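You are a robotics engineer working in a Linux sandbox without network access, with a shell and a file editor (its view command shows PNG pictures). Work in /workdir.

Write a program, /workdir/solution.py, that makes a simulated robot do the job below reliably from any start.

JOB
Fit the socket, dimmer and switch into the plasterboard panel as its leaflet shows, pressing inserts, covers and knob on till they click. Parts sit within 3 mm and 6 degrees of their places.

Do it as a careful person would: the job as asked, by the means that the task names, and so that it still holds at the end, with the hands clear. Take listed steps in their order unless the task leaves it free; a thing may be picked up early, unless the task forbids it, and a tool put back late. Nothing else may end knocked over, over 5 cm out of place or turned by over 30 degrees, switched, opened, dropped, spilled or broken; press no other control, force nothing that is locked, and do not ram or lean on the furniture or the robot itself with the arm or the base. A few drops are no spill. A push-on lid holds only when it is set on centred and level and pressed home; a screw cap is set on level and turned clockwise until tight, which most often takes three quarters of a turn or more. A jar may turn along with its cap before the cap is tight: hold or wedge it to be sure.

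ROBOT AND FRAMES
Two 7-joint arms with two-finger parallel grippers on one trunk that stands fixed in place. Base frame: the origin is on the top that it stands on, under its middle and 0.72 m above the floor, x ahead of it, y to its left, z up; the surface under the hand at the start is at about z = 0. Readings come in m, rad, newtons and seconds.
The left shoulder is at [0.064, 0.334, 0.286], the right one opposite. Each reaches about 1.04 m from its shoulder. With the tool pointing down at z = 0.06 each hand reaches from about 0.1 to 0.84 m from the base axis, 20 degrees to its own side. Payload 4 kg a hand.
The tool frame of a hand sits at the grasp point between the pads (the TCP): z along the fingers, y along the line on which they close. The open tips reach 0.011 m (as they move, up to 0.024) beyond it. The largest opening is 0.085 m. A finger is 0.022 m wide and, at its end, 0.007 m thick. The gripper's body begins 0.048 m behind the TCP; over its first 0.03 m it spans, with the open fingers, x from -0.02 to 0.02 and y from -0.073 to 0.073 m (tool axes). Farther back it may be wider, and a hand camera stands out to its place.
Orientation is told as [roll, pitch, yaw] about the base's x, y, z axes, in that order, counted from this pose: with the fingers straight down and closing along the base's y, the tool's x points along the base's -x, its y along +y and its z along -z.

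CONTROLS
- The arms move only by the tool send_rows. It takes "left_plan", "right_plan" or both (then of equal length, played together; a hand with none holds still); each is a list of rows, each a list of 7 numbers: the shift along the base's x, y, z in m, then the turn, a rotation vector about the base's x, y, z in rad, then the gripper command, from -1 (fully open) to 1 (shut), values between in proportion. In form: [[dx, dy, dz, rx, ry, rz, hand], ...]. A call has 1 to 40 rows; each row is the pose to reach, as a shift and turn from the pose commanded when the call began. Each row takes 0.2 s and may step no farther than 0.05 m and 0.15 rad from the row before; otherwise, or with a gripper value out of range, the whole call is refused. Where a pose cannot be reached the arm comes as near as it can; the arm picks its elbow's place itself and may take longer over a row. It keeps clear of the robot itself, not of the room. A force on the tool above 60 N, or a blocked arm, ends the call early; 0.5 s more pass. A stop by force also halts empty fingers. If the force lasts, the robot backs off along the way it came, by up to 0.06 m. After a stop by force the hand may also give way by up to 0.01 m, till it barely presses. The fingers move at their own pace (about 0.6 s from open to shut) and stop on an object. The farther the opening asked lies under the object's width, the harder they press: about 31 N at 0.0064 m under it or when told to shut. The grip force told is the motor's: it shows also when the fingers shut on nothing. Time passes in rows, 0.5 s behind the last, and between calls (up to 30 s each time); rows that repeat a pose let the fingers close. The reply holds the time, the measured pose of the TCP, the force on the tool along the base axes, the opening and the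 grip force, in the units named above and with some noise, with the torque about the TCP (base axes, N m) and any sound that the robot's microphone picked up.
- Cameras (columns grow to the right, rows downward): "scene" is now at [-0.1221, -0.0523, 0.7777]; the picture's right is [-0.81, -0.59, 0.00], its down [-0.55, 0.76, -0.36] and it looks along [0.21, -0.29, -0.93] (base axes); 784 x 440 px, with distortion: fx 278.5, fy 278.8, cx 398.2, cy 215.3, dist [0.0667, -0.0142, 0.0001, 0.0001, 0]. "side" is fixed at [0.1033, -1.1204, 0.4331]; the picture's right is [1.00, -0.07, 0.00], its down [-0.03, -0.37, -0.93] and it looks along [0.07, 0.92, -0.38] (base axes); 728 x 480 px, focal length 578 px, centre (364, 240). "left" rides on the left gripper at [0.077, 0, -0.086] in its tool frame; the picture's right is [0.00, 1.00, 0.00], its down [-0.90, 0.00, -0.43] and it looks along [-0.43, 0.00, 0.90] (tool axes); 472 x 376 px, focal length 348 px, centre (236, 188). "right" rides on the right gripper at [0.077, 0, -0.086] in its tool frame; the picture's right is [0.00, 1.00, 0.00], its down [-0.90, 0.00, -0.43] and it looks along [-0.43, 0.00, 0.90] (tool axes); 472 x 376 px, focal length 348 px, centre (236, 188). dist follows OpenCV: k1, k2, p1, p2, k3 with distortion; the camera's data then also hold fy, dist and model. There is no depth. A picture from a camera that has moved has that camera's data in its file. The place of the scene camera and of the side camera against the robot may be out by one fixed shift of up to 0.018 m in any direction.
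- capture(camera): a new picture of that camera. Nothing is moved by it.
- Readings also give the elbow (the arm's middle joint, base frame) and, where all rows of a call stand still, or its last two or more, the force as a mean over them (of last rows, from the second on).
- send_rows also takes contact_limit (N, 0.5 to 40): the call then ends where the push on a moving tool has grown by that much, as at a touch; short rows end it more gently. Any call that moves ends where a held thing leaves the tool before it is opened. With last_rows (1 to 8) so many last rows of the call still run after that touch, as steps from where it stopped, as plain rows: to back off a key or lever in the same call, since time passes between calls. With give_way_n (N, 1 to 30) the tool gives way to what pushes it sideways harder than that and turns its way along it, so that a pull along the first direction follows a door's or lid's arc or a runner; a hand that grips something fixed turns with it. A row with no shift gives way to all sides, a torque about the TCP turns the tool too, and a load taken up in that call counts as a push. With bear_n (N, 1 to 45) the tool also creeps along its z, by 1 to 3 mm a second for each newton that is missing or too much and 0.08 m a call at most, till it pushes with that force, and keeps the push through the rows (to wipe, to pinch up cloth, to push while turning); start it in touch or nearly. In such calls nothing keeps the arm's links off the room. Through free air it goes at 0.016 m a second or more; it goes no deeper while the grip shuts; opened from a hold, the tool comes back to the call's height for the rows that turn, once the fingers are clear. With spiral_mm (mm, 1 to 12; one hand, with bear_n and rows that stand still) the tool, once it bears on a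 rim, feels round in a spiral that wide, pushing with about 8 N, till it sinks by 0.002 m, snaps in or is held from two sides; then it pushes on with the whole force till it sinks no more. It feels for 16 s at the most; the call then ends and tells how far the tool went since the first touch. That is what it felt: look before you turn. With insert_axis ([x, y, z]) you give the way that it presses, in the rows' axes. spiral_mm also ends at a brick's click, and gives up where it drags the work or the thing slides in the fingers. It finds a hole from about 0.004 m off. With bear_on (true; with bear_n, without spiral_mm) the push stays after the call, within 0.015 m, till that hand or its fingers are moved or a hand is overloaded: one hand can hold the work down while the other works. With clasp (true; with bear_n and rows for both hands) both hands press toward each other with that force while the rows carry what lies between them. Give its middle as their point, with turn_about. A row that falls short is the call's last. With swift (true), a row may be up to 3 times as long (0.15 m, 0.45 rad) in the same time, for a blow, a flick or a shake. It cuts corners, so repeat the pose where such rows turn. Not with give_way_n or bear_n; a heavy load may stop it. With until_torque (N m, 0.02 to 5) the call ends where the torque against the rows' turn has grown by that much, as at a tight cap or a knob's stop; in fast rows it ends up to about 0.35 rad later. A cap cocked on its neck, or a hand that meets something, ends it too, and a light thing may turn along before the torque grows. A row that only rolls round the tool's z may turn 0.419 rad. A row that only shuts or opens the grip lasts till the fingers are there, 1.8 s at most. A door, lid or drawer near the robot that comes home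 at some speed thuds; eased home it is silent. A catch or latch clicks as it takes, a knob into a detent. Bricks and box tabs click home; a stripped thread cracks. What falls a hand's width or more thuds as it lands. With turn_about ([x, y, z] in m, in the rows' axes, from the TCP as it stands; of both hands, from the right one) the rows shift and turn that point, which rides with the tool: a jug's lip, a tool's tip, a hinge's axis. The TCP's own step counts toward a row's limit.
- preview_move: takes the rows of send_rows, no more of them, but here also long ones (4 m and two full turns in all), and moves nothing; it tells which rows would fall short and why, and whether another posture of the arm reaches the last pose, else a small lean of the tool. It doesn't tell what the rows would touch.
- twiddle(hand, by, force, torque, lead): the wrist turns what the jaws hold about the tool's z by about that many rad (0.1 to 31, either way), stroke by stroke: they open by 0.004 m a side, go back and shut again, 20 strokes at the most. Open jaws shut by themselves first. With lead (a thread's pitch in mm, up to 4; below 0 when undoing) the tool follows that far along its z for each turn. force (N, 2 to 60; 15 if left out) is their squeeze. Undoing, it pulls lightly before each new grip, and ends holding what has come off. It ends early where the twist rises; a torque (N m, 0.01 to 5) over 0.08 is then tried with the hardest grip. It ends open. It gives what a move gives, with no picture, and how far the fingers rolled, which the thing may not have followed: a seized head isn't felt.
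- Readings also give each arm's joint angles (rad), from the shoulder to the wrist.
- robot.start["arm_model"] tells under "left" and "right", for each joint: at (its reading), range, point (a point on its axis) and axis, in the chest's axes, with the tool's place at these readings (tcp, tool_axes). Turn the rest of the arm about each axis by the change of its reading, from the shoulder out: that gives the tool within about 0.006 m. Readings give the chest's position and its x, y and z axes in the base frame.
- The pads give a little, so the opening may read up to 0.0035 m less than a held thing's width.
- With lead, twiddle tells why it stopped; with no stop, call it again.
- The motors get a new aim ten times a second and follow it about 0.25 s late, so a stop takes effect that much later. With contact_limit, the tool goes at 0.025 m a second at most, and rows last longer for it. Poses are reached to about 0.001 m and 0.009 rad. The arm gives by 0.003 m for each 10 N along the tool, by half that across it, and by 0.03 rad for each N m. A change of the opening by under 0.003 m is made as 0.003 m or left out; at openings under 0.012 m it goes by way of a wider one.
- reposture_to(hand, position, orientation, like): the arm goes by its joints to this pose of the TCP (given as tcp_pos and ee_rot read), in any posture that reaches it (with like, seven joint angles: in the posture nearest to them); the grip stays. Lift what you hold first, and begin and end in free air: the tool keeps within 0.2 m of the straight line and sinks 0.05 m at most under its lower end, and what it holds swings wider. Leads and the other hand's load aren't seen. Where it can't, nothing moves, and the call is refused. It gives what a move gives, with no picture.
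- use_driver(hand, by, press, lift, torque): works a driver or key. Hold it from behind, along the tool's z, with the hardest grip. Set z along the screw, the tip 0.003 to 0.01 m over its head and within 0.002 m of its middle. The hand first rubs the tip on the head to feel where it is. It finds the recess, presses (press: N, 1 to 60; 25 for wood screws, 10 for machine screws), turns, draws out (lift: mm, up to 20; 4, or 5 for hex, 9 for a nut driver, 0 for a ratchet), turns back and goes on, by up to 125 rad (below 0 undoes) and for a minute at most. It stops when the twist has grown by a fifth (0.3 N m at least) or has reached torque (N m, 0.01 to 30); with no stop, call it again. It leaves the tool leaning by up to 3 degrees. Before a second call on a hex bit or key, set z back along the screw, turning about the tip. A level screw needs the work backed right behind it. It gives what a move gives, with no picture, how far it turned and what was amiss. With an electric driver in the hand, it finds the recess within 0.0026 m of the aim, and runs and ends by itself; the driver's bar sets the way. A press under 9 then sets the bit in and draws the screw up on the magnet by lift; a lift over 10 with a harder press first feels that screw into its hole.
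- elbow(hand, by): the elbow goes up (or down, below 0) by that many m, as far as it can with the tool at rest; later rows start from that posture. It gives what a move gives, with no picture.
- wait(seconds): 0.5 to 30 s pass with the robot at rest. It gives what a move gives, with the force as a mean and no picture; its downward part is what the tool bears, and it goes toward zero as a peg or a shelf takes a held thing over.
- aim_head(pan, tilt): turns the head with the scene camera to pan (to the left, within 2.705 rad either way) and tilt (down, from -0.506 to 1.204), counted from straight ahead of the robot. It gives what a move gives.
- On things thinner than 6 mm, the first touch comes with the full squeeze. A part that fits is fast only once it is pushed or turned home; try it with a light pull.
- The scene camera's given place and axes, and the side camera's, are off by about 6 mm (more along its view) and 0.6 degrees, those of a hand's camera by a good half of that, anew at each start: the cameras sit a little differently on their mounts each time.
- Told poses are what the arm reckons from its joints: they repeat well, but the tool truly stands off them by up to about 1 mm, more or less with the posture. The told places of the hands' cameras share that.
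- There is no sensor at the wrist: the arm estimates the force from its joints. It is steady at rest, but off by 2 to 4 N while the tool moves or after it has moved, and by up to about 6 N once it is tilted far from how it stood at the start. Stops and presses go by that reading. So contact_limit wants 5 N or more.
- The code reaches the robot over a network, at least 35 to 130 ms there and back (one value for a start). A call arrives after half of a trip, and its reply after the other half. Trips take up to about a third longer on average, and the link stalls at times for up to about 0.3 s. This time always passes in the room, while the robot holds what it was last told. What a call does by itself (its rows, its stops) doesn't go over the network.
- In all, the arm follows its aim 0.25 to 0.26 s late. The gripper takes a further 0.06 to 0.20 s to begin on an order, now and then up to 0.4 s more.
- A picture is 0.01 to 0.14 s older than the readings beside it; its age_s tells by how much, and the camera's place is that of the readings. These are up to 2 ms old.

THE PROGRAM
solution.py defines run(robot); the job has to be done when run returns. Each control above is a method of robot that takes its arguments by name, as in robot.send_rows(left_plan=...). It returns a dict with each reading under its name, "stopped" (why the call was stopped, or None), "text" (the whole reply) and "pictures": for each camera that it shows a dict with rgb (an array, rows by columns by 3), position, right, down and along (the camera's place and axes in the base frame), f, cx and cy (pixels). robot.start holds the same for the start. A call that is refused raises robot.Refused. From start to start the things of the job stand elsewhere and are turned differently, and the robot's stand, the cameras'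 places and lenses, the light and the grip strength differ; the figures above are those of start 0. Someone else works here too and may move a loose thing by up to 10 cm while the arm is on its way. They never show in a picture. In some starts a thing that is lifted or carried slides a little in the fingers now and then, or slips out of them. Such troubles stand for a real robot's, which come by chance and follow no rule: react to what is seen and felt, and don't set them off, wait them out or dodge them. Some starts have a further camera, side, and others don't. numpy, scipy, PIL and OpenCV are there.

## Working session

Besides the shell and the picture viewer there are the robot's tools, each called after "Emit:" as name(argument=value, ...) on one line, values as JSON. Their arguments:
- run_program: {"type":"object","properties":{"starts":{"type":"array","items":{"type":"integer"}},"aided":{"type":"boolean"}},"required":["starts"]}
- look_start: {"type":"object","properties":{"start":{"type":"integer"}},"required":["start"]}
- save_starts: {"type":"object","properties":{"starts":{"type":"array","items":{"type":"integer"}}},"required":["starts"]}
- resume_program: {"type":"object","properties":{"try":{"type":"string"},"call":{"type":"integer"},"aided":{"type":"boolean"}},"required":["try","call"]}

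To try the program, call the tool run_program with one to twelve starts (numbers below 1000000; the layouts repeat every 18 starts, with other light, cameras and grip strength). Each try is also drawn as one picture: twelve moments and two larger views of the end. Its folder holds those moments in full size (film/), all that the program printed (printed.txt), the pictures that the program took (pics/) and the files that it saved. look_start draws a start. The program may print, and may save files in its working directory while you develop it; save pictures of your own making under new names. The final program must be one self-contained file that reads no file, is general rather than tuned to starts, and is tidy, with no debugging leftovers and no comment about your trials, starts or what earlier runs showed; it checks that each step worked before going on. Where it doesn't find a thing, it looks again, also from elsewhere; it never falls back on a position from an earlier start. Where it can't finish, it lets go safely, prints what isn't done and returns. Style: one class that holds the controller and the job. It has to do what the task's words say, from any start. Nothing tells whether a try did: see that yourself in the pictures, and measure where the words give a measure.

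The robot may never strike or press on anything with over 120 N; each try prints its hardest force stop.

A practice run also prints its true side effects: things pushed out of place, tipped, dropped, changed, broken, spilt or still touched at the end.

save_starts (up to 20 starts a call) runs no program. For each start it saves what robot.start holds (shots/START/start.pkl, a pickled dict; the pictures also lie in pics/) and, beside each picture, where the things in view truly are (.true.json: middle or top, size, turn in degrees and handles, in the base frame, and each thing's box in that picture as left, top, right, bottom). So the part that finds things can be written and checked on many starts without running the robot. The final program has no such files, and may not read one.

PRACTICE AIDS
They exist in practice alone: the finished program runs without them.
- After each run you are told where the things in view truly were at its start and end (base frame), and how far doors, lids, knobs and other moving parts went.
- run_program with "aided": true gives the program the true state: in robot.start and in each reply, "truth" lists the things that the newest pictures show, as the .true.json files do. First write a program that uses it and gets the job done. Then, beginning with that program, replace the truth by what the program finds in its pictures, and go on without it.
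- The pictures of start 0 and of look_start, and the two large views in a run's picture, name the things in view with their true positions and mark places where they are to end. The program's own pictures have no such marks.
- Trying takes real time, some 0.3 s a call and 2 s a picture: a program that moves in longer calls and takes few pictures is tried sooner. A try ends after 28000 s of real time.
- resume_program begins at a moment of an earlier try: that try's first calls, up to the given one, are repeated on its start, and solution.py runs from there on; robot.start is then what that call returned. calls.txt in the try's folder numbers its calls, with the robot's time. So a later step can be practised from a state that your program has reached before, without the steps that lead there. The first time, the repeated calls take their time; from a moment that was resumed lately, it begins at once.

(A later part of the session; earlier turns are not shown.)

```bash
cd /workdir; ls; ls src dev; wc -l src/*; cat src/d_job.py | sed -n 1,420p
```

```text
dev
pics
runs
shots
solution.py
src
start0
tab.py
tab2.py
dev:
ba.py
ba2.py
base.py
boxturn.py
brief.sh
build.sh
col.py
col2.py
collect.py
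data.py
drops.py
drops2.py
exp.py
expo.py
h.py
inject.py
knob.py
knob2.py
last.sh
mkresume.py
mont.py
off.py
pic.py
pics.py
replan.py
stock.py
sub.py
t1.py
t2.py
t3.py
t4.py
t5.py
t6.py
tail.py
trace.py
vis.py

src:
a_head.py
b_shapes.py
c_vision.py
d_job.py
  262 src/a_head.py
  177 src/b_shapes.py
  346 src/c_vision.py
  845 src/d_job.py
 1630 total
class Fitter:
    """Drives the robot and does the job.  A step that goes wrong raises RuntimeError."""

    def __init__(self, robot):
        self.robot = robot
        self.readings = dict(robot.start)
        self.shoulders = {hand: np.array([*robot.start["arm_model"][hand]["point"][0][:2],
                                          robot.start["chest position"][2]]) for hand in HANDS}
        self.hand = self.aim = self.panel = self.held = self.lost = None
        self.gap = FULL_OPENING
        self.sounds = ""
        self.mount = np.eye(4)
        self.tints = {hand: [] for hand in HANDS}
        self.skyline = np.full(MAP_SIZE, TALLEST, np.float32)
        self.loose, self.fitted, self.failed_grasps, self.phantoms = [], [], [], []

    # The arm

    def call(self, control, **arguments):
        reply = control(**arguments)
        self.readings.update(reply)
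        self.sounds += str(reply.get("heard") or "")
        return reply

    def tool(self):
        turn = Rotation.from_euler("xyz", self.readings[f"{self.hand}_ee_rot"]).as_rotvec()
        return nudge([*self.readings[f"{self.hand}_tcp_pos"], *turn]) @ DOWN

    def joints(self):
        return np.array(self.readings[f"{self.hand}_joint angles"])

    def flipped(self):
        """Whether the wrist has gone over to its other posture, where it has less room to turn."""
        roll, bend = self.joints()[4:6]
        return abs(roll) > np.pi / 2 and bend < 0

    def opening(self):
        return self.readings[f"{self.hand}_opening"]

    def use(self, hand):
        self.hand = hand
        self.aim = self.tool()

    def polar(self, pose):
        """The wrist's radius, bearing and rise from the shoulder; the tool's twist, lean, roll."""
        x, y, rise = pose[:3, 3] - WRIST * pose[:3, 2] - self.shoulders[self.hand]
        bearing = np.arctan2(y, x)
        return np.array([np.hypot(x, y), bearing, rise, wrap(heading(pose) - bearing - np.pi),
                         np.arctan2(pose[2, 0], -pose[2, 2]), np.arcsin(pose[2, 1])])

    def from_polar(self, radius, bearing, rise, twist, lean=0.0, roll=0.0):
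        wrist = carried(shifted(*self.shoulders[self.hand], bearing), np.array([radius, 0, rise]))
        return tool_pose(wrist, bearing + twist + np.pi, lean, roll) @ shifted(z=WRIST)

    def strain(self, pose):
        """How awkward a pose is for the arm; infinite where it is out of reach."""
        if pose[2, 2] > -0.6:
            return np.inf
        radius, bearing, rise, twist, _, roll = self.polar(pose)
        nearest, farthest = wrist_radii(rise)
        spare = min(radius - nearest, farthest - radius)
        if spare < 0 or abs(twist) > 2.65 or abs(bearing) > 2.3:
            return np.inf
        return (8 * max(0.012 - spare, 0) + 0.01 * twist ** 2 + 0.3 * max(abs(twist) - 2.2, 0)
                + 3 * roll ** 2)

    def rows(self, poses):
        """The poses as a plan for the hand, with turns that run on past half a circle."""
        rows, last = [], np.zeros(3)
        for pose in poses:
            shift, turn = np.split(offset(self.aim, pose), 2)
            other = turn * (1 - 2 * np.pi / max(np.linalg.norm(turn), 1e-6))
            last = min(turn, other, key=lambda way: np.linalg.norm(way - last))
            rows.append([*shift.tolist(), *last.tolist(), 1 - 2 * self.gap / FULL_OPENING])
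        return {f"{self.hand}_plan": rows}

    def follow(self, poses, **options):
        """Takes the tool through the poses, and tells whether it got to the last."""
        for first in range(0, len(poses), 40):
            batch = poses[first:first + 40]
            stopped = self.call(self.robot.send_rows, **self.rows(batch), **options)["stopped"]
            arrived = not stopped and within(self.tool(), batch[-1], 0.004, 0.05)
            pushing = not stopped and "contact_limit" in options
            self.aim = batch[-1] if arrived or pushing else self.tool()
            if self.held and ("left the tool" in str(stopped)
                              or self.opening() < self.held.hold.grip.width / 2):
                self.held, self.lost = None, self.aim
                raise RuntimeError("it slipped out of the fingers")
            if not arrived:
                return False
        return True

    def straight(self, goal, stride=0.02, **options):
        step = offset(self.aim, goal)
        count = int(max(np.linalg.norm(step[:3]) / stride, np.linalg.norm(step[3:]) / 0.1)) + 1
        poses = [moved(self.aim, step * row / count) for row in range(1, count + 1)]
        return self.follow([*poses, goal], **options)

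    def rise(self, height):
        self.straight(raised(self.aim, height), 0.01)

    def lower(self, height, force=7, stride=0.002):
        """Goes straight down to a height, and tells whether it got there without that push."""
        return self.straight(raised(self.aim, height - self.aim[2, 3]), stride, contact_limit=force)

    def line_up(self, goal, point):
        """Goes to a pose nearby, then corrects its yaw and the place of a point on the tool."""
        if not any(self.straight(goal, 0.004, contact_limit=8) for _ in range(2)):
            raise RuntimeError("something is in the way")
        for _ in range(3):
            miss = offset(self.tool() @ point, goal @ point) * (1, 1, 1, 0, 0, 1)
            if np.hypot(*miss[:2]) < 0.00025 and abs(miss[2]) < 0.0006 and abs(miss[5]) < 0.006:
                return
            self.aim = moved(goal, -0.6 * miss)
            self.straight(goal)

    def set_gap(self, gap):
        self.gap = min(gap, FULL_OPENING)
        self.follow([self.aim, self.aim])

    def leg(self, start, end):
        """Poses, a row apart, between two sets of polar coordinates."""
        count = 1
        while True:
            shares = np.linspace(0, 1, count + 1)
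            shares = (shares + shares ** 2 * (3 - 2 * shares)) / 2
            poses = [self.from_polar(*(start + share * (end - start))) for share in shares]
            steps = np.reshape([offset(*pair) for pair in zip(poses, poses[1:])], (-1, 2, 3))
            excess = (np.linalg.norm(steps, axis=2) / (0.04, 0.13)).max()
            if excess < 1:
                return poses[1:]
            count = int(count * excess) + 1

    def crossings(self, start, end):
        """Paths between two sets of polar coordinates: the direct one, then detours."""
        yield self.leg(start, end)
        rise = max(start[2], end[2])
        for radius in (min(start[0], end[0]), 0.33):
            for bearing, attitude in itertools.product((start[1], end[1]), (start[3:], end[3:])):
                corner = np.array([np.clip(radius, *wrist_radii(rise)), bearing, rise, *attitude])
                yield self.leg(start, corner) + self.leg(corner, end)

    def route(self, start, goal):
        """Poses that lead up, round the shoulder as low as is safe, and down to the goal."""
        points = hand_points(self.opening())
        if self.held:
            points = np.vstack([points, carried(self.held.pose, skin(self.held.form.solids))])
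        ends = [self.polar(pose) for pose in (start, goal)]
        tight, roomy = self.obstacles(0.004), self.obstacles(0.016)

        def clear(pose):
            near = any(within(pose, self.from_polar(*top), 0.04, 0.4) for top in tops)
            return clearance(tight if near else roomy, carried(pose, points)) > 0.012

        for level in CARRY_LEVELS:
            tops = [end.copy() for end in ends]
            for top, pose in zip(tops, (start, goal)):
                top[2] += max(level - carried(pose, points)[:, 2].min(), 0)
                top[0] = np.clip(top[0], *wrist_radii(top[2]))
            crossing = next((path for path in self.crossings(*tops) if all(map(clear, path))), None)
            if crossing:
                break
        return [*self.leg(ends[0], tops[0]), *(crossing or self.leg(*tops)),
                *self.leg(tops[1], ends[1]), goal]

    def travel(self, goal):
        if self.follow(self.route(self.aim, goal)):
            return
        if not self.readings["stopped"]:
            self.rise(max(TALLEST + 0.05 - self.aim[2, 3], 0))
            self.unwind()
            if self.follow(self.route(self.aim, goal)):
                return
        raise RuntimeError("the arm did not get there")

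    def feasible(self, poses):
        """Whether the robot says that the arm can go from where it is through these poses."""
        path = [pose for ends in zip([self.aim, *poses], poses) for pose in self.route(*ends)]
        some = path[::-(len(path) // 40 + 1)][::-1]
        reply = self.call(self.robot.preview_move, **self.rows(some))
        return "every row is in reach" in reply["text"]

    def parking_pose(self, lean=0.0):
        bearing = 0.6 * np.sign(self.shoulders[self.hand][1])
        return self.from_polar(0.34, bearing, TALLEST + 0.07, 0, lean)

    def unwind(self):
        """From high up, goes by the joints to the parking pose: elbow up and wrist plain.

        A flipped wrist is first turned back with the tool nearly in line with the forearm.
        """
        poses = [self.parking_pose()]
        if self.flipped():
            poses.insert(0, self.parking_pose(lean=1.3))
            self.follow(self.leg(self.polar(self.aim), self.polar(poses[0])))
        with contextlib.suppress(self.robot.Refused):
            for pose in poses:
                angles = Rotation.from_matrix((pose @ DOWN)[:3, :3]).as_euler("xyz")
                self.call(self.robot.reposture_to, hand=self.hand, position=pose[:3, 3].tolist(),
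                          orientation=angles.tolist(), like=list(PARKED))
        self.aim = self.tool()

    def park(self):
        self.travel(self.parking_pose())
        if abs(self.joints() - PARKED)[1:].max() > 1.2:
            self.unwind()

    # Looking

    def look(self):
        """A view from the hand's camera, with the fingers blanked out."""
        picture = self.call(self.robot.capture, camera=self.hand)["pictures"][self.hand]
        view = view_of(picture, self.tints[self.hand])
        self.tints[self.hand].append(view.tint)
        view.pose = view.told @ self.mount
        fingers = painted(view, SimpleNamespace(solids=finger_solids(self.opening())), self.tool())
        view.colours[cv2.dilate(fingers, np.ones((21, 21))) > 0] = 0
        return view

    def look_at(self, point, distance, lean=0.3, twist=None):
        """A view of a point from about that far, lean and twist; None if the arm can't give one."""
        heights, points = self.obstacles(0.02), hand_points(FULL_OPENING)
        weight, twist = (0.2, self.polar(self.aim)[3] / 2) if twist is None else (1, twist)
        standoff = shifted(*(np.array([0.33, 0, -0.944]) * distance - CAMERA))
        options = []
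        for yaw, tilt in itertools.product(np.arange(24) * np.pi / 12, np.arange(-1, 5) * 0.15):
            pose = tool_pose(point, yaw, tilt) @ standoff
            cost = (self.strain(pose) + 2 * abs(tilt - lean)
                    + weight * abs(self.polar(pose)[3] - twist))
            if cost < np.inf and clearance(heights, carried(pose, points)) > 0.01:
                options.append((cost, pose))
        for _, pose in sorted(options, key=lambda option: option[0])[:5]:
            if self.feasible([pose]):
                self.gap = FULL_OPENING
                self.travel(pose)
                return self.look()
        return None

    def overviews(self):
        """Views of the bench from the head as it stands, then turned, then from the hands."""
        for pan in (None, -1.0, 0.0, 1.0):
            if pan is not None:
                self.call(self.robot.aim_head, pan=pan, tilt=1.1)
            yield view_of(self.call(self.robot.capture, camera="scene")["pictures"]["scene"])
        for hand, x, y in itertools.product(HANDS, (0.25, 0.5), (0.0, 0.25, 0.5)):
            self.use(hand)
            view = self.look_at((x, y * np.sign(self.shoulders[hand][1]), 0), 0.5)
            self.park()
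            if view:
                yield view

    def find_panel(self):
        for view in self.overviews():
            for pose in sightings(view, PANEL):
                fit = fit_edges(view, PANEL, pose, (0.006, 0.006, 0.001, 0.001, 0.001, 0.04))
                if fit and fit.support > 0.55:
                    self.panel = shifted(*fit.pose[:2, 3], 0, heading(fit.pose))
                    return
        raise RuntimeError("the panel was not found")

    def round_panel(self, radius, count):
        return np.c_[circle(2 * radius, *self.panel[:2, 3], corners=count), np.zeros(count)]

    def on_panel(self, place):
        return all(abs(carried(np.linalg.inv(self.panel), place)[:2]) < (0.17, 0.08))

    def survey(self):
        """Calibrates the camera and finds the parts round the panel; tells if it could."""
        requests = [(point, 0.44) for point in self.round_panel(0.25, 7)]
        requests += [(self.panel[:3, 3], *angle) for angle in (
            (0.36, 0.0, 2.2), (0.27, 0.3, 0.8), (0.36, 0.3, -0.8), (0.27, 0.0, -2.2))]
        views = []
        for request in requests:
            view = self.look_at(*request)
            if view:
                carve(self.skyline, view)
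                views.append(view)
        self.skyline[:] = TALLEST
        if not self.calibrate(views):
            return False
        for view in views:
            view.pose = view.told @ self.mount
            self.take_stock(view)
        return True

    def calibrate(self, views):
        """Finds the panel's pose and how the camera sits on its mount; tells if it could."""
        spread = (0.008, 0.008, 0.005, 0.01, 0.01, 0.025)
        fits = [(view, fit_edges(view, PANEL, self.panel, spread)) for view in views]
        fits = [(view, fit) for view, fit in fits
                if fit and fit.support > 0.6 and len(fit.points) > 80]
        if len(fits) < 3:
            return False
        scale = np.array([0.005] * 3 + [0.008] * 3 + [0.05, 0.05, 0.2])

        def poses(values):
            return nudge(values[:6]), self.panel @ shifted(*values[6:8], yaw=values[8])

        def misses(values):
            mount, panel = poses(values)
            return np.concatenate([values / scale, *(
                ((project(view, carried(panel, fit.points), view.told @ mount) - fit.pixels)
                 * fit.normals).sum(axis=1) for view, fit in fits)])

        best = least_squares(misses, 0 * scale, x_scale=0.01, loss="soft_l1")
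        self.mount, self.panel = poses(best.x)
        return True

    def take_stock(self, view):
        """Brings the map and the list of loose parts up to date with a view."""
        carve(self.skyline, view)
        for part in self.loose:
            colours = colours_at(view, carried(part.pose, part.form.spots[0][0]))
            if standing(part.pose) and np.mean(colours & WOOD) >= 0.7:
                self.forget(part)
        for kind in dict(STEPS[len(self.fitted):]):
            form = SHAPES[kind]
            for fit in detections(view, form):
                if self.on_panel(fit.pose[:3, 3]):
                    continue
                rivals = [part for part in self.loose if within(part.pose, fit.pose, 0.03, 4)]
                if all(standing(part.pose) and (part.form is form or part.merit < fit.merit)
                       for part in rivals):
                    self.forget(*rivals)
                    self.loose.append(thing(form, fit.pose, fit.merit, view))

    def forget(self, *parts):
        self.loose = [part for part in self.loose if all(part is not gone for gone in parts)]

    def assembly(self):
        """The panel, once it is found, and the parts fitted to it."""
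        return [] if self.panel is None else [thing(PANEL, self.panel), *self.fitted]

    def obstacles(self, margin, without=None):
        """A map of heights, widened by the margin: known things by shape, others as carved."""
        parts = self.assembly() + self.loose
        unknown = np.where(cv2.dilate(relief(parts), disc(0.012)) > 0, 0, self.skyline)
        unknown = cv2.morphologyEx(unknown, cv2.MORPH_OPEN, disc(0.008))
        known = relief([part for part in parts if part is not without])
        return cv2.dilate(np.maximum(known, unknown), disc(margin))

    def mark_novelty(self, view):
        """Marks each pixel: 1 if it shows something unknown, below 0 if it shows bench or board."""
        known = behind(view, self.obstacles(0.004)) & (painted(view, PLAIN_BOARD, self.panel) == 0)
        for part in [thing(HOLES_AND_LABELS, self.panel), *self.fitted, *self.loose]:
            known |= cv2.dilate(painted(view, part.form, part.pose), np.ones((5, 5))) > 0
        shows = [view.colours & colours > 0 for colours in (BARE | GREEN, WOOD, ANY)]
        view.novelty = np.float32(np.select([shows[0], shows[1], shows[2] & ~known], [-1, -0.2, 1]))

    def new_in(self, view, form):
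        """Takes stock from a view, but only returns the poses of new parts of that shape."""
        before = [part.pose for part in self.loose]
        self.take_stock(view)
        new = [part for part in self.loose if part.form is form
               and not any(within(part.pose, old, 0.02, 4) for old in before)]
        self.forget(*new)
        return [part.pose for part in new]

    def credible(self, fit):
        """Whether a fit is above the bench, no known part, and better than false finds there."""
        form = fit.form
        twins = [part for part in self.fitted + self.loose if part.form.home == form.home
                 and within(middle_of(form, fit.pose), middle_of(form, part.pose), 0.01, 4)]
        doubts = sum(within(fit.pose, pose, 0.008, 4) for pose in self.phantoms)
        return (fit.merit > 25 + 40 * doubts and not twins
                and resting(form, fit.pose)[2, 3] < fit.pose[2, 3] + 0.003)

    def study(self, form, point, guesses):
        """Looks at a point from four sides for a part that may lie anyhow; tells if it is there."""
        angles = ((0.0, -1.8), (0.45, -0.8), (0.0, 0.6), (0.45, 1.8))
        views = [view for view in (self.look_at(point, 0.25, *angle) for angle in angles) if view]
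        self.park()
        for view in views:
            guesses = guesses + self.new_in(view, form)
            self.mark_novelty(view)
        steps = np.arange(-0.032, 0.033, 0.004)
        likeliest, _ = most_novel(views, form, point + lattice(steps, steps))
        known = self.assembly() + self.loose
        middles = silhouettes(views, form, likeliest) + tracings(views, form, point, known)
        fits = [fit_views(views, form, pose, known) for pose in guesses + lookalikes(form, middles)]
        fits = [fit for fit in fits if self.credible(fit)]
        if fits:
            best = max(fits, key=lambda fit: fit.merit)
            self.loose.append(thing(form, turned_by_marks(views, form, best.pose)))
        return bool(fits)

    def search(self, form, seat, place):
        """Studies a place if it is on the panel, then the likeliest unknown thing round it."""
        above = place + (0, 0, BOARD_TOP + 0.01 + form.height / 2)
        if self.on_panel(place) and self.study(form, above, [seat, raised(seat, 0.006)]):
            return
        view = self.look_at(place, 0.38)
        if view is None:
            return
        guesses = self.new_in(view, form)
        self.mark_novelty(view)
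        points = place + lattice(np.arange(-0.24, 0.25, 0.008), [0.0])
        points[:, 2] = height_at(relief(self.assembly()), points) + form.height / 2
        point, share = most_novel([view], form, points)
        if guesses or share > 0.2:
            self.study(form, middle_of(form, guesses[0])[:3, 3] if guesses else point, guesses)

    def find(self, form, seat):
        """Looks about, first where a part was lost, till a loose one of that shape is known."""
        if self.lost is not None:
            lost, self.lost = self.lost, None
            self.park()
            self.search(form, seat, lost[:3, 3] * (1, 1, 0))
        gangs = carried(self.panel, np.outer(GANGS, (1, 0, 0)))
        for place in [*self.round_panel(0.22, 7), *gangs, *self.round_panel(0.42, 10),
                      *self.round_panel(0.12, 5), *self.round_panel(0.32, 9)]:
            if any(part.form is form for part in self.loose):
                return
            self.search(form, seat, place)
        raise LookupError("a part was not found")

    def measure(self, view, part):
        """Corrects the pose of a loose part from a view, and tells whether the view shows it."""
        level = (0.0003, 0.002, 0.002) if standing(part.pose) else (0.0015, 0.02, 0.02)
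        spread = (0.002, 0.002, *level, 0.03 if part.form.period else 1e-4)
```

```bash
cd /workdir; cat src/d_job.py | sed -n 420,845p
```

```text
        spread = (0.002, 0.002, *level, 0.03 if part.form.period else 1e-4)
        fit = fit_edges(view, part.form, part.pose, spread, screens=self.assembly())
        if fit is None or fit.support < 0.55:
            self.forget(part)
            self.phantoms.append(part.pose)
            self.lost = part.pose
            return False
        part.pose, part.view = fit.pose, view
        return True

    def fit_held(self, view, spread):
        """A fit of the part in the fingers; the spread is in the jaws' level axes."""
        tool = self.tool()
        axes = shifted(*carried(tool, np.array([0, 0, fingertip(self.opening())])), heading(tool))
        fit = fit_edges(view, self.held.form, tool @ self.held.pose, spread, axes)
        if fit is None:
            raise RuntimeError("it was not seen in the fingers")
        fit.pose = np.linalg.inv(tool) @ fit.pose
        return fit

    def drift(self, view, guides, seat, part):
        """The small move from where the guides are thought to be to where a view shows them.

        The part is one that stands in front of them.  With too little in sight, there is no move.
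        """
        edges = np.vstack([np.c_[carried(guide.pose, guide.form.edges[:, :3]),
                                 guide.form.edges[:, 3:] @ guide.pose[:3, :3].T]
                           for guide in guides])
        fit = fit_edges(view, SimpleNamespace(edges=edges, solids=(), chamfer=0), np.eye(4),
                        DRIFTED, seat, [*self.assembly(), part])
        return fit.pose if fit and fit.support > 0.6 and len(fit.points) > 60 else np.eye(4)

    # Planning

    def maps(self, without=None):
        return [self.obstacles(margin, without) for margin in (0.004, 0.012)]

    def effort(self, tool, maps, gap):
        """A cost for working at a pose: for the arm's reach and for things in the hand's way."""
        hovers = raised(tool, HOVER), backed(tool, HOVER)
        strain = self.strain(tool) + max(map(self.strain, hovers))
        if strain == np.inf:
            return strain
        points = carried(tool, hand_points(min(gap, FULL_OPENING)))
        tight, roomy = (max(-clearance(heights, points), 0) for heights in maps)
        return strain + 4 * (tight > 0.001) + 20 * tight + 0.3 * (roomy > 0.001) + 2 * roomy

    def habit(self, tool):
        """A cost for a grasp that has failed before, and a gain for the one that is at hand."""
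        return (2 * sum(within(tool, failed, 0.015, 0.3) for failed in self.failed_grasps)
                - 0.3 * within(self.aim, backed(tool, HOVER), 0.012, 0.2))

    def free_spots(self, part):
        """Poses on the bare bench, in reach and near the panel, where a part can be put down."""
        heights = self.obstacles(0.024, without=part)
        outline = part.form.edges[:, :3] * (1, 1, 0)
        spots = []
        for radius in np.arange(0.12, 0.42, 0.02):
            for place in self.round_panel(radius, 60):
                spot = shifted(*place, heading(part.pose))
                if (0.28 < np.linalg.norm(self.shoulders[self.hand][:2] - place[:2]) < 0.64
                        and clearance(heights, carried(spot, outline)) > -0.01
                        and not any(within(spot, other, 0.06, 1) for other in spots)):
                    spots.append(spot)
        return spots[:16]

    def plans(self, part, seat):
        """The ways to take a part to its seat or, if all are poor, to a spot for a better grip."""
        form, maps, ways = part.form, self.maps(part), holds(part.form.grips)

        def efforts(pose, play):
            return np.array([self.effort(pose @ hold.grasp, maps, hold.grip.width + play)
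                             for hold in ways])

        prices = np.array([1.5 * abs(hold.lean) + 10 * np.hypot(*hold.grip.frame[:2, 3])
                           for hold in ways])
        suits = np.where([hold.grip.seats and abs(hold.lean) < 0.36 for hold in ways], 0, np.inf)
        habits = [self.habit(part.pose @ hold.grasp) for hold in ways]
        taking = efforts(part.pose, 0.018) + prices + habits
        standoff = max(form.floor + 0.003 - form.home - form.grips[0].frame[2, 3], 0)
        turn = heading(part.pose) - heading(seat)
        turns = [turn - wrap(turn, form.repeat)] if form.repeat else ROUND
        goals = [seat @ shifted(yaw=turn) for turn in turns]
        leaving = [efforts(raised(goal, standoff), 0.006) + suits for goal in goals]
        if (taking + leaving).min() > 2:
            onward = prices + np.min(leaving, axis=0)
            for spot in self.free_spots(part):
                there = efforts(spot, 0.018)
                goals.append(spot)
                leaving.append(there + (there + onward).min() + 1)
        for number, goal in enumerate(goals):
            for hold, cost in zip(ways, taking + leaving[number]):
                yield Plan(cost, part, hold, goal, number < len(turns))

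    def rightings(self, part):
        """The ways to begin setting a fallen part on its feet, which may take several grips."""
        form, maps = part.form, self.maps(part)
        ways = holds(form.tilters, STEEP_LEANS)

        def efforts(pose):
            tools, gap = [pose @ hold.grasp for hold in ways], ways[0].grip.width + 0.018
            return np.array([self.effort(tool, maps, gap) + 0.3 * tool[2, 0] ** 2
                             for tool in tools])

        side = form.lying if part.pose[2, 2] > -0.4 else np.pi / 2
        rests = [resting(form, nudge([0, 0, 0, tilt, 0, 0]))
                 for tilt in (0, -0.3, 0.3, side, np.pi)]
        goals = [spot @ shifted(yaw=turn) @ rest
                 for spot in self.free_spots(part) for turn in ROUND[::2] for rest in rests]
        if not goals:
            return
        levelness = np.array([[goal[2, 2]] for goal in goals])
        upright = levelness > 0.9
        table = np.array([efforts(goal) for goal in goals]) + 5 * (1 - levelness) * upright
        leaving = np.where(upright, table, np.inf)
        for _ in range(3):
            onward = (table + leaving.min(axis=0)).min(axis=1, keepdims=True)
            leaving = table + np.where(upright, 0, 1 + onward)
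        for turn in form.alike:
            spin = shifted(yaw=turn)
            for way, effort, costs in zip(ways, efforts(part.pose @ spin), leaving.T):
                hold = way._replace(grasp=spin @ way.grasp)
                taking = effort + self.habit(part.pose @ hold.grasp)
                for best in np.argsort(costs)[:3]:
                    yield Plan(taking + costs[best], part, hold, goals[best] @ spin.T, False)

    def choose(self, form, seat):
        """The best plan for any loose part of that shape; one on the panel comes first."""
        self.find(form, seat)
        plans = []
        for part in self.loose:
            if part.form is form:
                plans += self.plans(part, seat) if part.pose[2, 2] > 0.98 else self.rightings(part)
        plans = [plan for plan in plans if plan.cost < np.inf]
        plans.sort(key=lambda plan: plan.cost - 10 * (middle_of(form, plan.part.pose)[2, 3] > 0.04))
        for plan in plans[:40]:
            if self.feasible([plan.part.pose @ plan.hold.grasp, plan.goal @ plan.hold.grasp]):
                return plan
        raise RuntimeError("it is out of reach")

    # Handling

    def approach(self, form, seat):
        """Brings the open hand over a part, following it if it has moved; returns the plan."""
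        view = None
        for _ in range(7):
            plan = self.choose(form, seat)
            hover = backed(plan.part.pose @ plan.hold.grasp, HOVER)
            if view and plan.part.view is view and within(self.aim, hover, 0.012, 0.2):
                return plan
            self.gap = FULL_OPENING
            self.failed_grasps.append(plan.part.pose @ plan.hold.grasp)
            self.travel(hover)
            self.failed_grasps.pop()
            view = self.look()
            self.take_stock(view)
            if any(part is plan.part for part in self.loose):
                self.measure(view, plan.part)
        raise RuntimeError("it was not where it had been seen")

    def close_on(self, part, hold):
        self.forget(part)
        self.set_gap(0.0)
        if abs(self.opening() - hold.grip.width) > 0.003:
            self.lost = part.pose
            raise RuntimeError("the fingers did not close on it")
        self.held = thing(part.form, np.linalg.inv(hold.grasp), hold=hold, origin=part.pose)

    def pick_up(self, plan):
        part, grip = plan.part, plan.hold.grip
        tips = shifted(z=fingertip(grip.width))
        self.gap = min(grip.width + 0.018, FULL_OPENING)
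        self.failed_grasps.append(part.pose @ plan.hold.grasp)
        for distance in (0.017, 0.0):
            self.line_up(backed(part.pose @ plan.hold.grasp, distance), tips)
            if not self.measure(self.look(), part):
                raise RuntimeError("it was not between the fingers")
        self.close_on(part, plan.hold)
        self.failed_grasps.pop()
        self.skyline[cv2.dilate(relief([part]), disc(0.012)) > 0] = 0
        self.rise(0.03)

    def backdrop(self, over):
        """A pose to the side of this one, where the held part shows against the bare bench."""
        maps, clutter = self.maps(), self.obstacles(0.05)

        def cost(pose):
            eye, middle = carried(pose, np.array([CAMERA, self.held.pose[:3, 3]]))
            ground = middle + (middle - eye) * middle[2] / (eye[2] - middle[2])
            busy = height_at(clutter, ground) > 0.005
            return self.effort(pose, maps, self.held.hold.grip.width) + busy

        return min((shifted(x, y) @ over for radius in (0.12, 0.18, 0.24)
                    for x, y in circle(2 * radius, corners=12)), key=cost)

    def sight(self, seat):
        """From over the seat, measures the held part and its place; returns the seat as seen."""
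        held, form = self.held, self.held.form
        over = raised(seat, form.entry + 0.018)
        self.travel(over @ np.linalg.inv(held.pose))
        view = self.look()
        fit = self.fit_held(view, FIRM)
        if fit.support < 0.85 or not within(fit.pose, held.pose, 0.0018, 0.025):
            self.travel(self.backdrop(self.aim))
            view = self.look()
            held.pose = max((self.fit_held(view, spread) for spread in (FIRM, SLID)),
                            key=lambda fit: fit.support).pose
            fit = self.fit_held(view, FIRM)
            if fit.support < 0.66:
                raise RuntimeError("it was not seen in the fingers")
            self.travel(over @ np.linalg.inv(fit.pose))
            view = self.look()
        held.pose = fit.pose
        guides = [part for part in self.fitted if part.form is SHAPES.get(form.guide)]
        part = thing(form, self.tool() @ held.pose)
        return self.drift(view, guides or self.assembly(), seat, part) @ seat

    def wiggle(self):
        """Rubs round in a small circle, bearing down lightly."""
        middle = raised(self.aim, self.tool()[2, 3] - self.aim[2, 3] - 0.0025)
        self.follow([middle, *(shifted(x, y) @ middle for diameter in (0.002, 0.0034)
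                               for x, y in circle(diameter, corners=10)), middle, middle])

    def spiral(self):
        self.follow([self.aim] * 5, bear_n=10, spiral_mm=4, insert_axis=[0, 0, -1])

    def lower_in(self, seat):
        """Lowers the held part into its seat till it or the fingers touch; tells if it went in."""
        form, goal = self.held.form, seat @ np.linalg.inv(self.held.pose)
        self.line_up(raised(goal, form.mouth + 0.003), self.held.pose)
        for search in (None, self.wiggle, self.spiral):
            if search:
                search()
            self.lower(goal[2, 3] - 0.004)
            if self.tool()[2, 3] < goal[2, 3] + form.inside:
                return True
        return False

    def let_go(self):
        self.held = None
        self.set_gap(self.opening() + 0.0075)

    def regrip(self, part):
        """Takes a part that rests in its seat so high up that it can go home in the fingers."""
        maps = self.maps()
        self.loose.append(part)
        hold = min(holds(part.form.regrips), key=lambda hold: 3 * abs(hold.lean) + self.effort(
            raised(part.pose @ hold.grasp, 0.002), maps, hold.grip.width + 0.006))
        tool, reach = part.pose @ hold.grasp, fingertip(hold.grip.width)
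        self.travel(raised(tool, 0.03))
        self.line_up(raised(tool, 0.002), shifted(z=reach))
        self.lower(self.aim[2, 3] - 0.012, stride=0.001)
        self.rise(reach - fingertip(self.opening()) + 0.0025)
        self.close_on(part, hold)

    def turn_round(self, axes, turn):
        self.straight(axes @ shifted(yaw=turn) @ np.linalg.inv(axes) @ self.aim)

    def set_square(self, seat):
        """Turns the held part in its seat till a view shows it square."""
        for _ in range(3):
            seen = self.tool() @ self.fit_held(self.look(), SPUN).pose
            turn = offset(seen, seat)[5]
            if abs(turn) < 0.008:
                return
            self.turn_round(seat, turn)

    def twist_box(self, pose, turn):
        """Presses the fingertips on the rim of a wall box in its hole, and turns it by them."""
        above = self.aim
        self.set_gap(0.055)
        self.lower(BOARD_TOP)
        self.rise(-0.002)
        self.turn_round(pose, turn)
        self.rise(0.01)
        self.straight(above, 0.01)
        self.set_gap(FULL_OPENING)

    def clicked(self):
        """Whether a snap was heard, and no pop after it."""
        return self.sounds.rfind("snap") > self.sounds.rfind("pop")

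    def put_in(self, nominal):
        form = self.held.form
        self.sounds = ""
        for _ in range(3):
            seat = self.sight(nominal)
            if self.lower_in(seat):
                break
            self.rise(form.entry + 0.01 - form.mouth)
        else:
            self.lost = nominal
            raise RuntimeError("it did not go in")
        if form.spins and not self.clicked():
            self.set_square(seat)
        if form.regrips and not self.clicked():
            self.let_go()
            self.rise(0.03)
            self.regrip(thing(form, seat))
        for force in (22, 30, 38):
            if form.clicks and not self.clicked():
                self.lower(self.aim[2, 3] - 0.03, force, 0.0015)
        self.let_go()
        self.rise(0.045)
        self.set_gap(FULL_OPENING)
        self.inspect(thing(form, nominal))

    def examine(self, part):
        """The part as a view shows it, and how far it is off its place, which is its given pose."""
        view, form = self.look(), part.form
        seat = self.drift(view, self.assembly(), part.pose, part) @ part.pose
        spread = (0.0015, 0.0015, 0.002, 0.02, 0.02, 0.03 if form.period else 1e-4)
        fit = fit_edges(view, form, seat, spread, screens=self.assembly())
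        if fit is None or fit.support < 0.6:
            self.lost = part.pose
            raise RuntimeError("it was not seen in its place")
        pose = turned_by_marks([view], form, fit.pose)
        return thing(form, pose, view=view), offset(seat, pose)

    def inspect(self, part):
        """Counts a part as fitted if it clicked, where it should, and a view shows it in place."""
        form = part.form
        for twists in range(4):
            seen, (x, y, z, _, _, turn) = self.examine(part)
            home = np.hypot(x, y) < 0.003 and z < min(form.inside, 0.003) and abs(turn) < form.play
            if home or form is not WALL_BOX or twists == 3:
                break
            self.twist_box(seen.pose, -turn)
        if not home or form.clicks and not self.clicked():
            self.loose.append(seen)
            raise RuntimeError("it is not home")
        self.fitted.append(part)

    def adopt_box(self, seat):
        """Sees to a wall box that has fallen into this hole by itself; tells if there is one."""
        sunk = [part for part in self.loose
                if part.form is WALL_BOX and within(part.pose, seat, 0.012, 4)]
        if sunk:
            maps = self.maps(sunk[0])
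            tools = [raised(seat @ hold.grasp, 0.012) for hold in holds(WALL_BOX.grips, LEANS[:7])]
            self.gap = FULL_OPENING
            self.travel(raised(min(tools, key=lambda tool: self.effort(tool, maps, 0.06)), 0.045))
            self.forget(*sunk)
            self.inspect(thing(WALL_BOX, seat))
        return bool(sunk)

    def put_down(self, spot):
        form, goal = self.held.form, spot @ np.linalg.inv(self.held.pose)
        self.travel(raised(goal, 0.03))
        self.lower(goal[2, 3] - 0.003)
        self.let_go()
        self.straight(backed(self.aim, HOVER), 0.01)
        if standing(spot):
            self.loose.append(thing(form, spot))
        else:
            self.lost = spot

    def recover(self):
        """Frees the hand after a step has gone wrong, and puts down what it holds."""
        if not self.held:
            self.set_gap(self.opening() + 0.008 if self.opening() > 0.02 else self.gap)
        self.rise(max(0.16 - self.aim[2, 3], 0))
        if self.held:
            part = thing(self.held.form, self.tool() @ self.held.pose)
            maps, gap = self.maps(), self.held.hold.grip.width + 0.006
            grasp = np.linalg.inv(self.held.pose)
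            spots = [self.held.origin, *self.free_spots(part)]
            self.put_down(min(spots, key=lambda spot: self.effort(spot @ grasp, maps, gap)))
        self.park()

    # The job

    def prepare(self):
        """Finds the panel, and takes the nearest hand whose camera shows it well."""
        for hand in HANDS:
            self.use(hand)
            self.park()
        self.find_panel()
        middle = self.panel[:3, 3]
        for hand in sorted(HANDS, key=lambda hand: np.linalg.norm(self.shoulders[hand] - middle)):
            self.use(hand)
            if self.survey():
                return
            self.park()
        raise LookupError("the panel was not seen well enough")

    def fit(self, kind, gang):
        """Fits one part, starting afresh after each trouble."""
        form, troubled = SHAPES[kind], False
        seat = self.panel @ shifted(GANGS[gang], 0, form.home)
        for _ in range(ATTEMPTS):
            try:
                if troubled or self.flipped():
                    self.recover()
                    troubled = False
                self.find(form, seat)
                if self.adopt_box(seat):
                    return
                plan = self.approach(form, seat)
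                self.pick_up(plan)
                if plan.final:
                    self.put_in(plan.goal)
                    return
                self.put_down(plan.goal)
            except (RuntimeError, self.robot.Refused) as trouble:
                print(f"{kind}: {trouble}")
                troubled = True
        raise RuntimeError(f"{kind}: given up")

    def assemble(self):
        self.prepare()
        for step in STEPS:
            self.fit(*step)

    def work(self):
        for stage in (self.assemble, self.recover):
            try:
                stage()
            except (RuntimeError, LookupError, self.robot.Refused) as trouble:
                print(trouble)
        if len(self.fitted) < len(STEPS):
            print("Not fitted:", ", ".join(kind for kind, _ in STEPS[len(self.fitted):]))


def run(robot):
    Fitter(robot).work()
```

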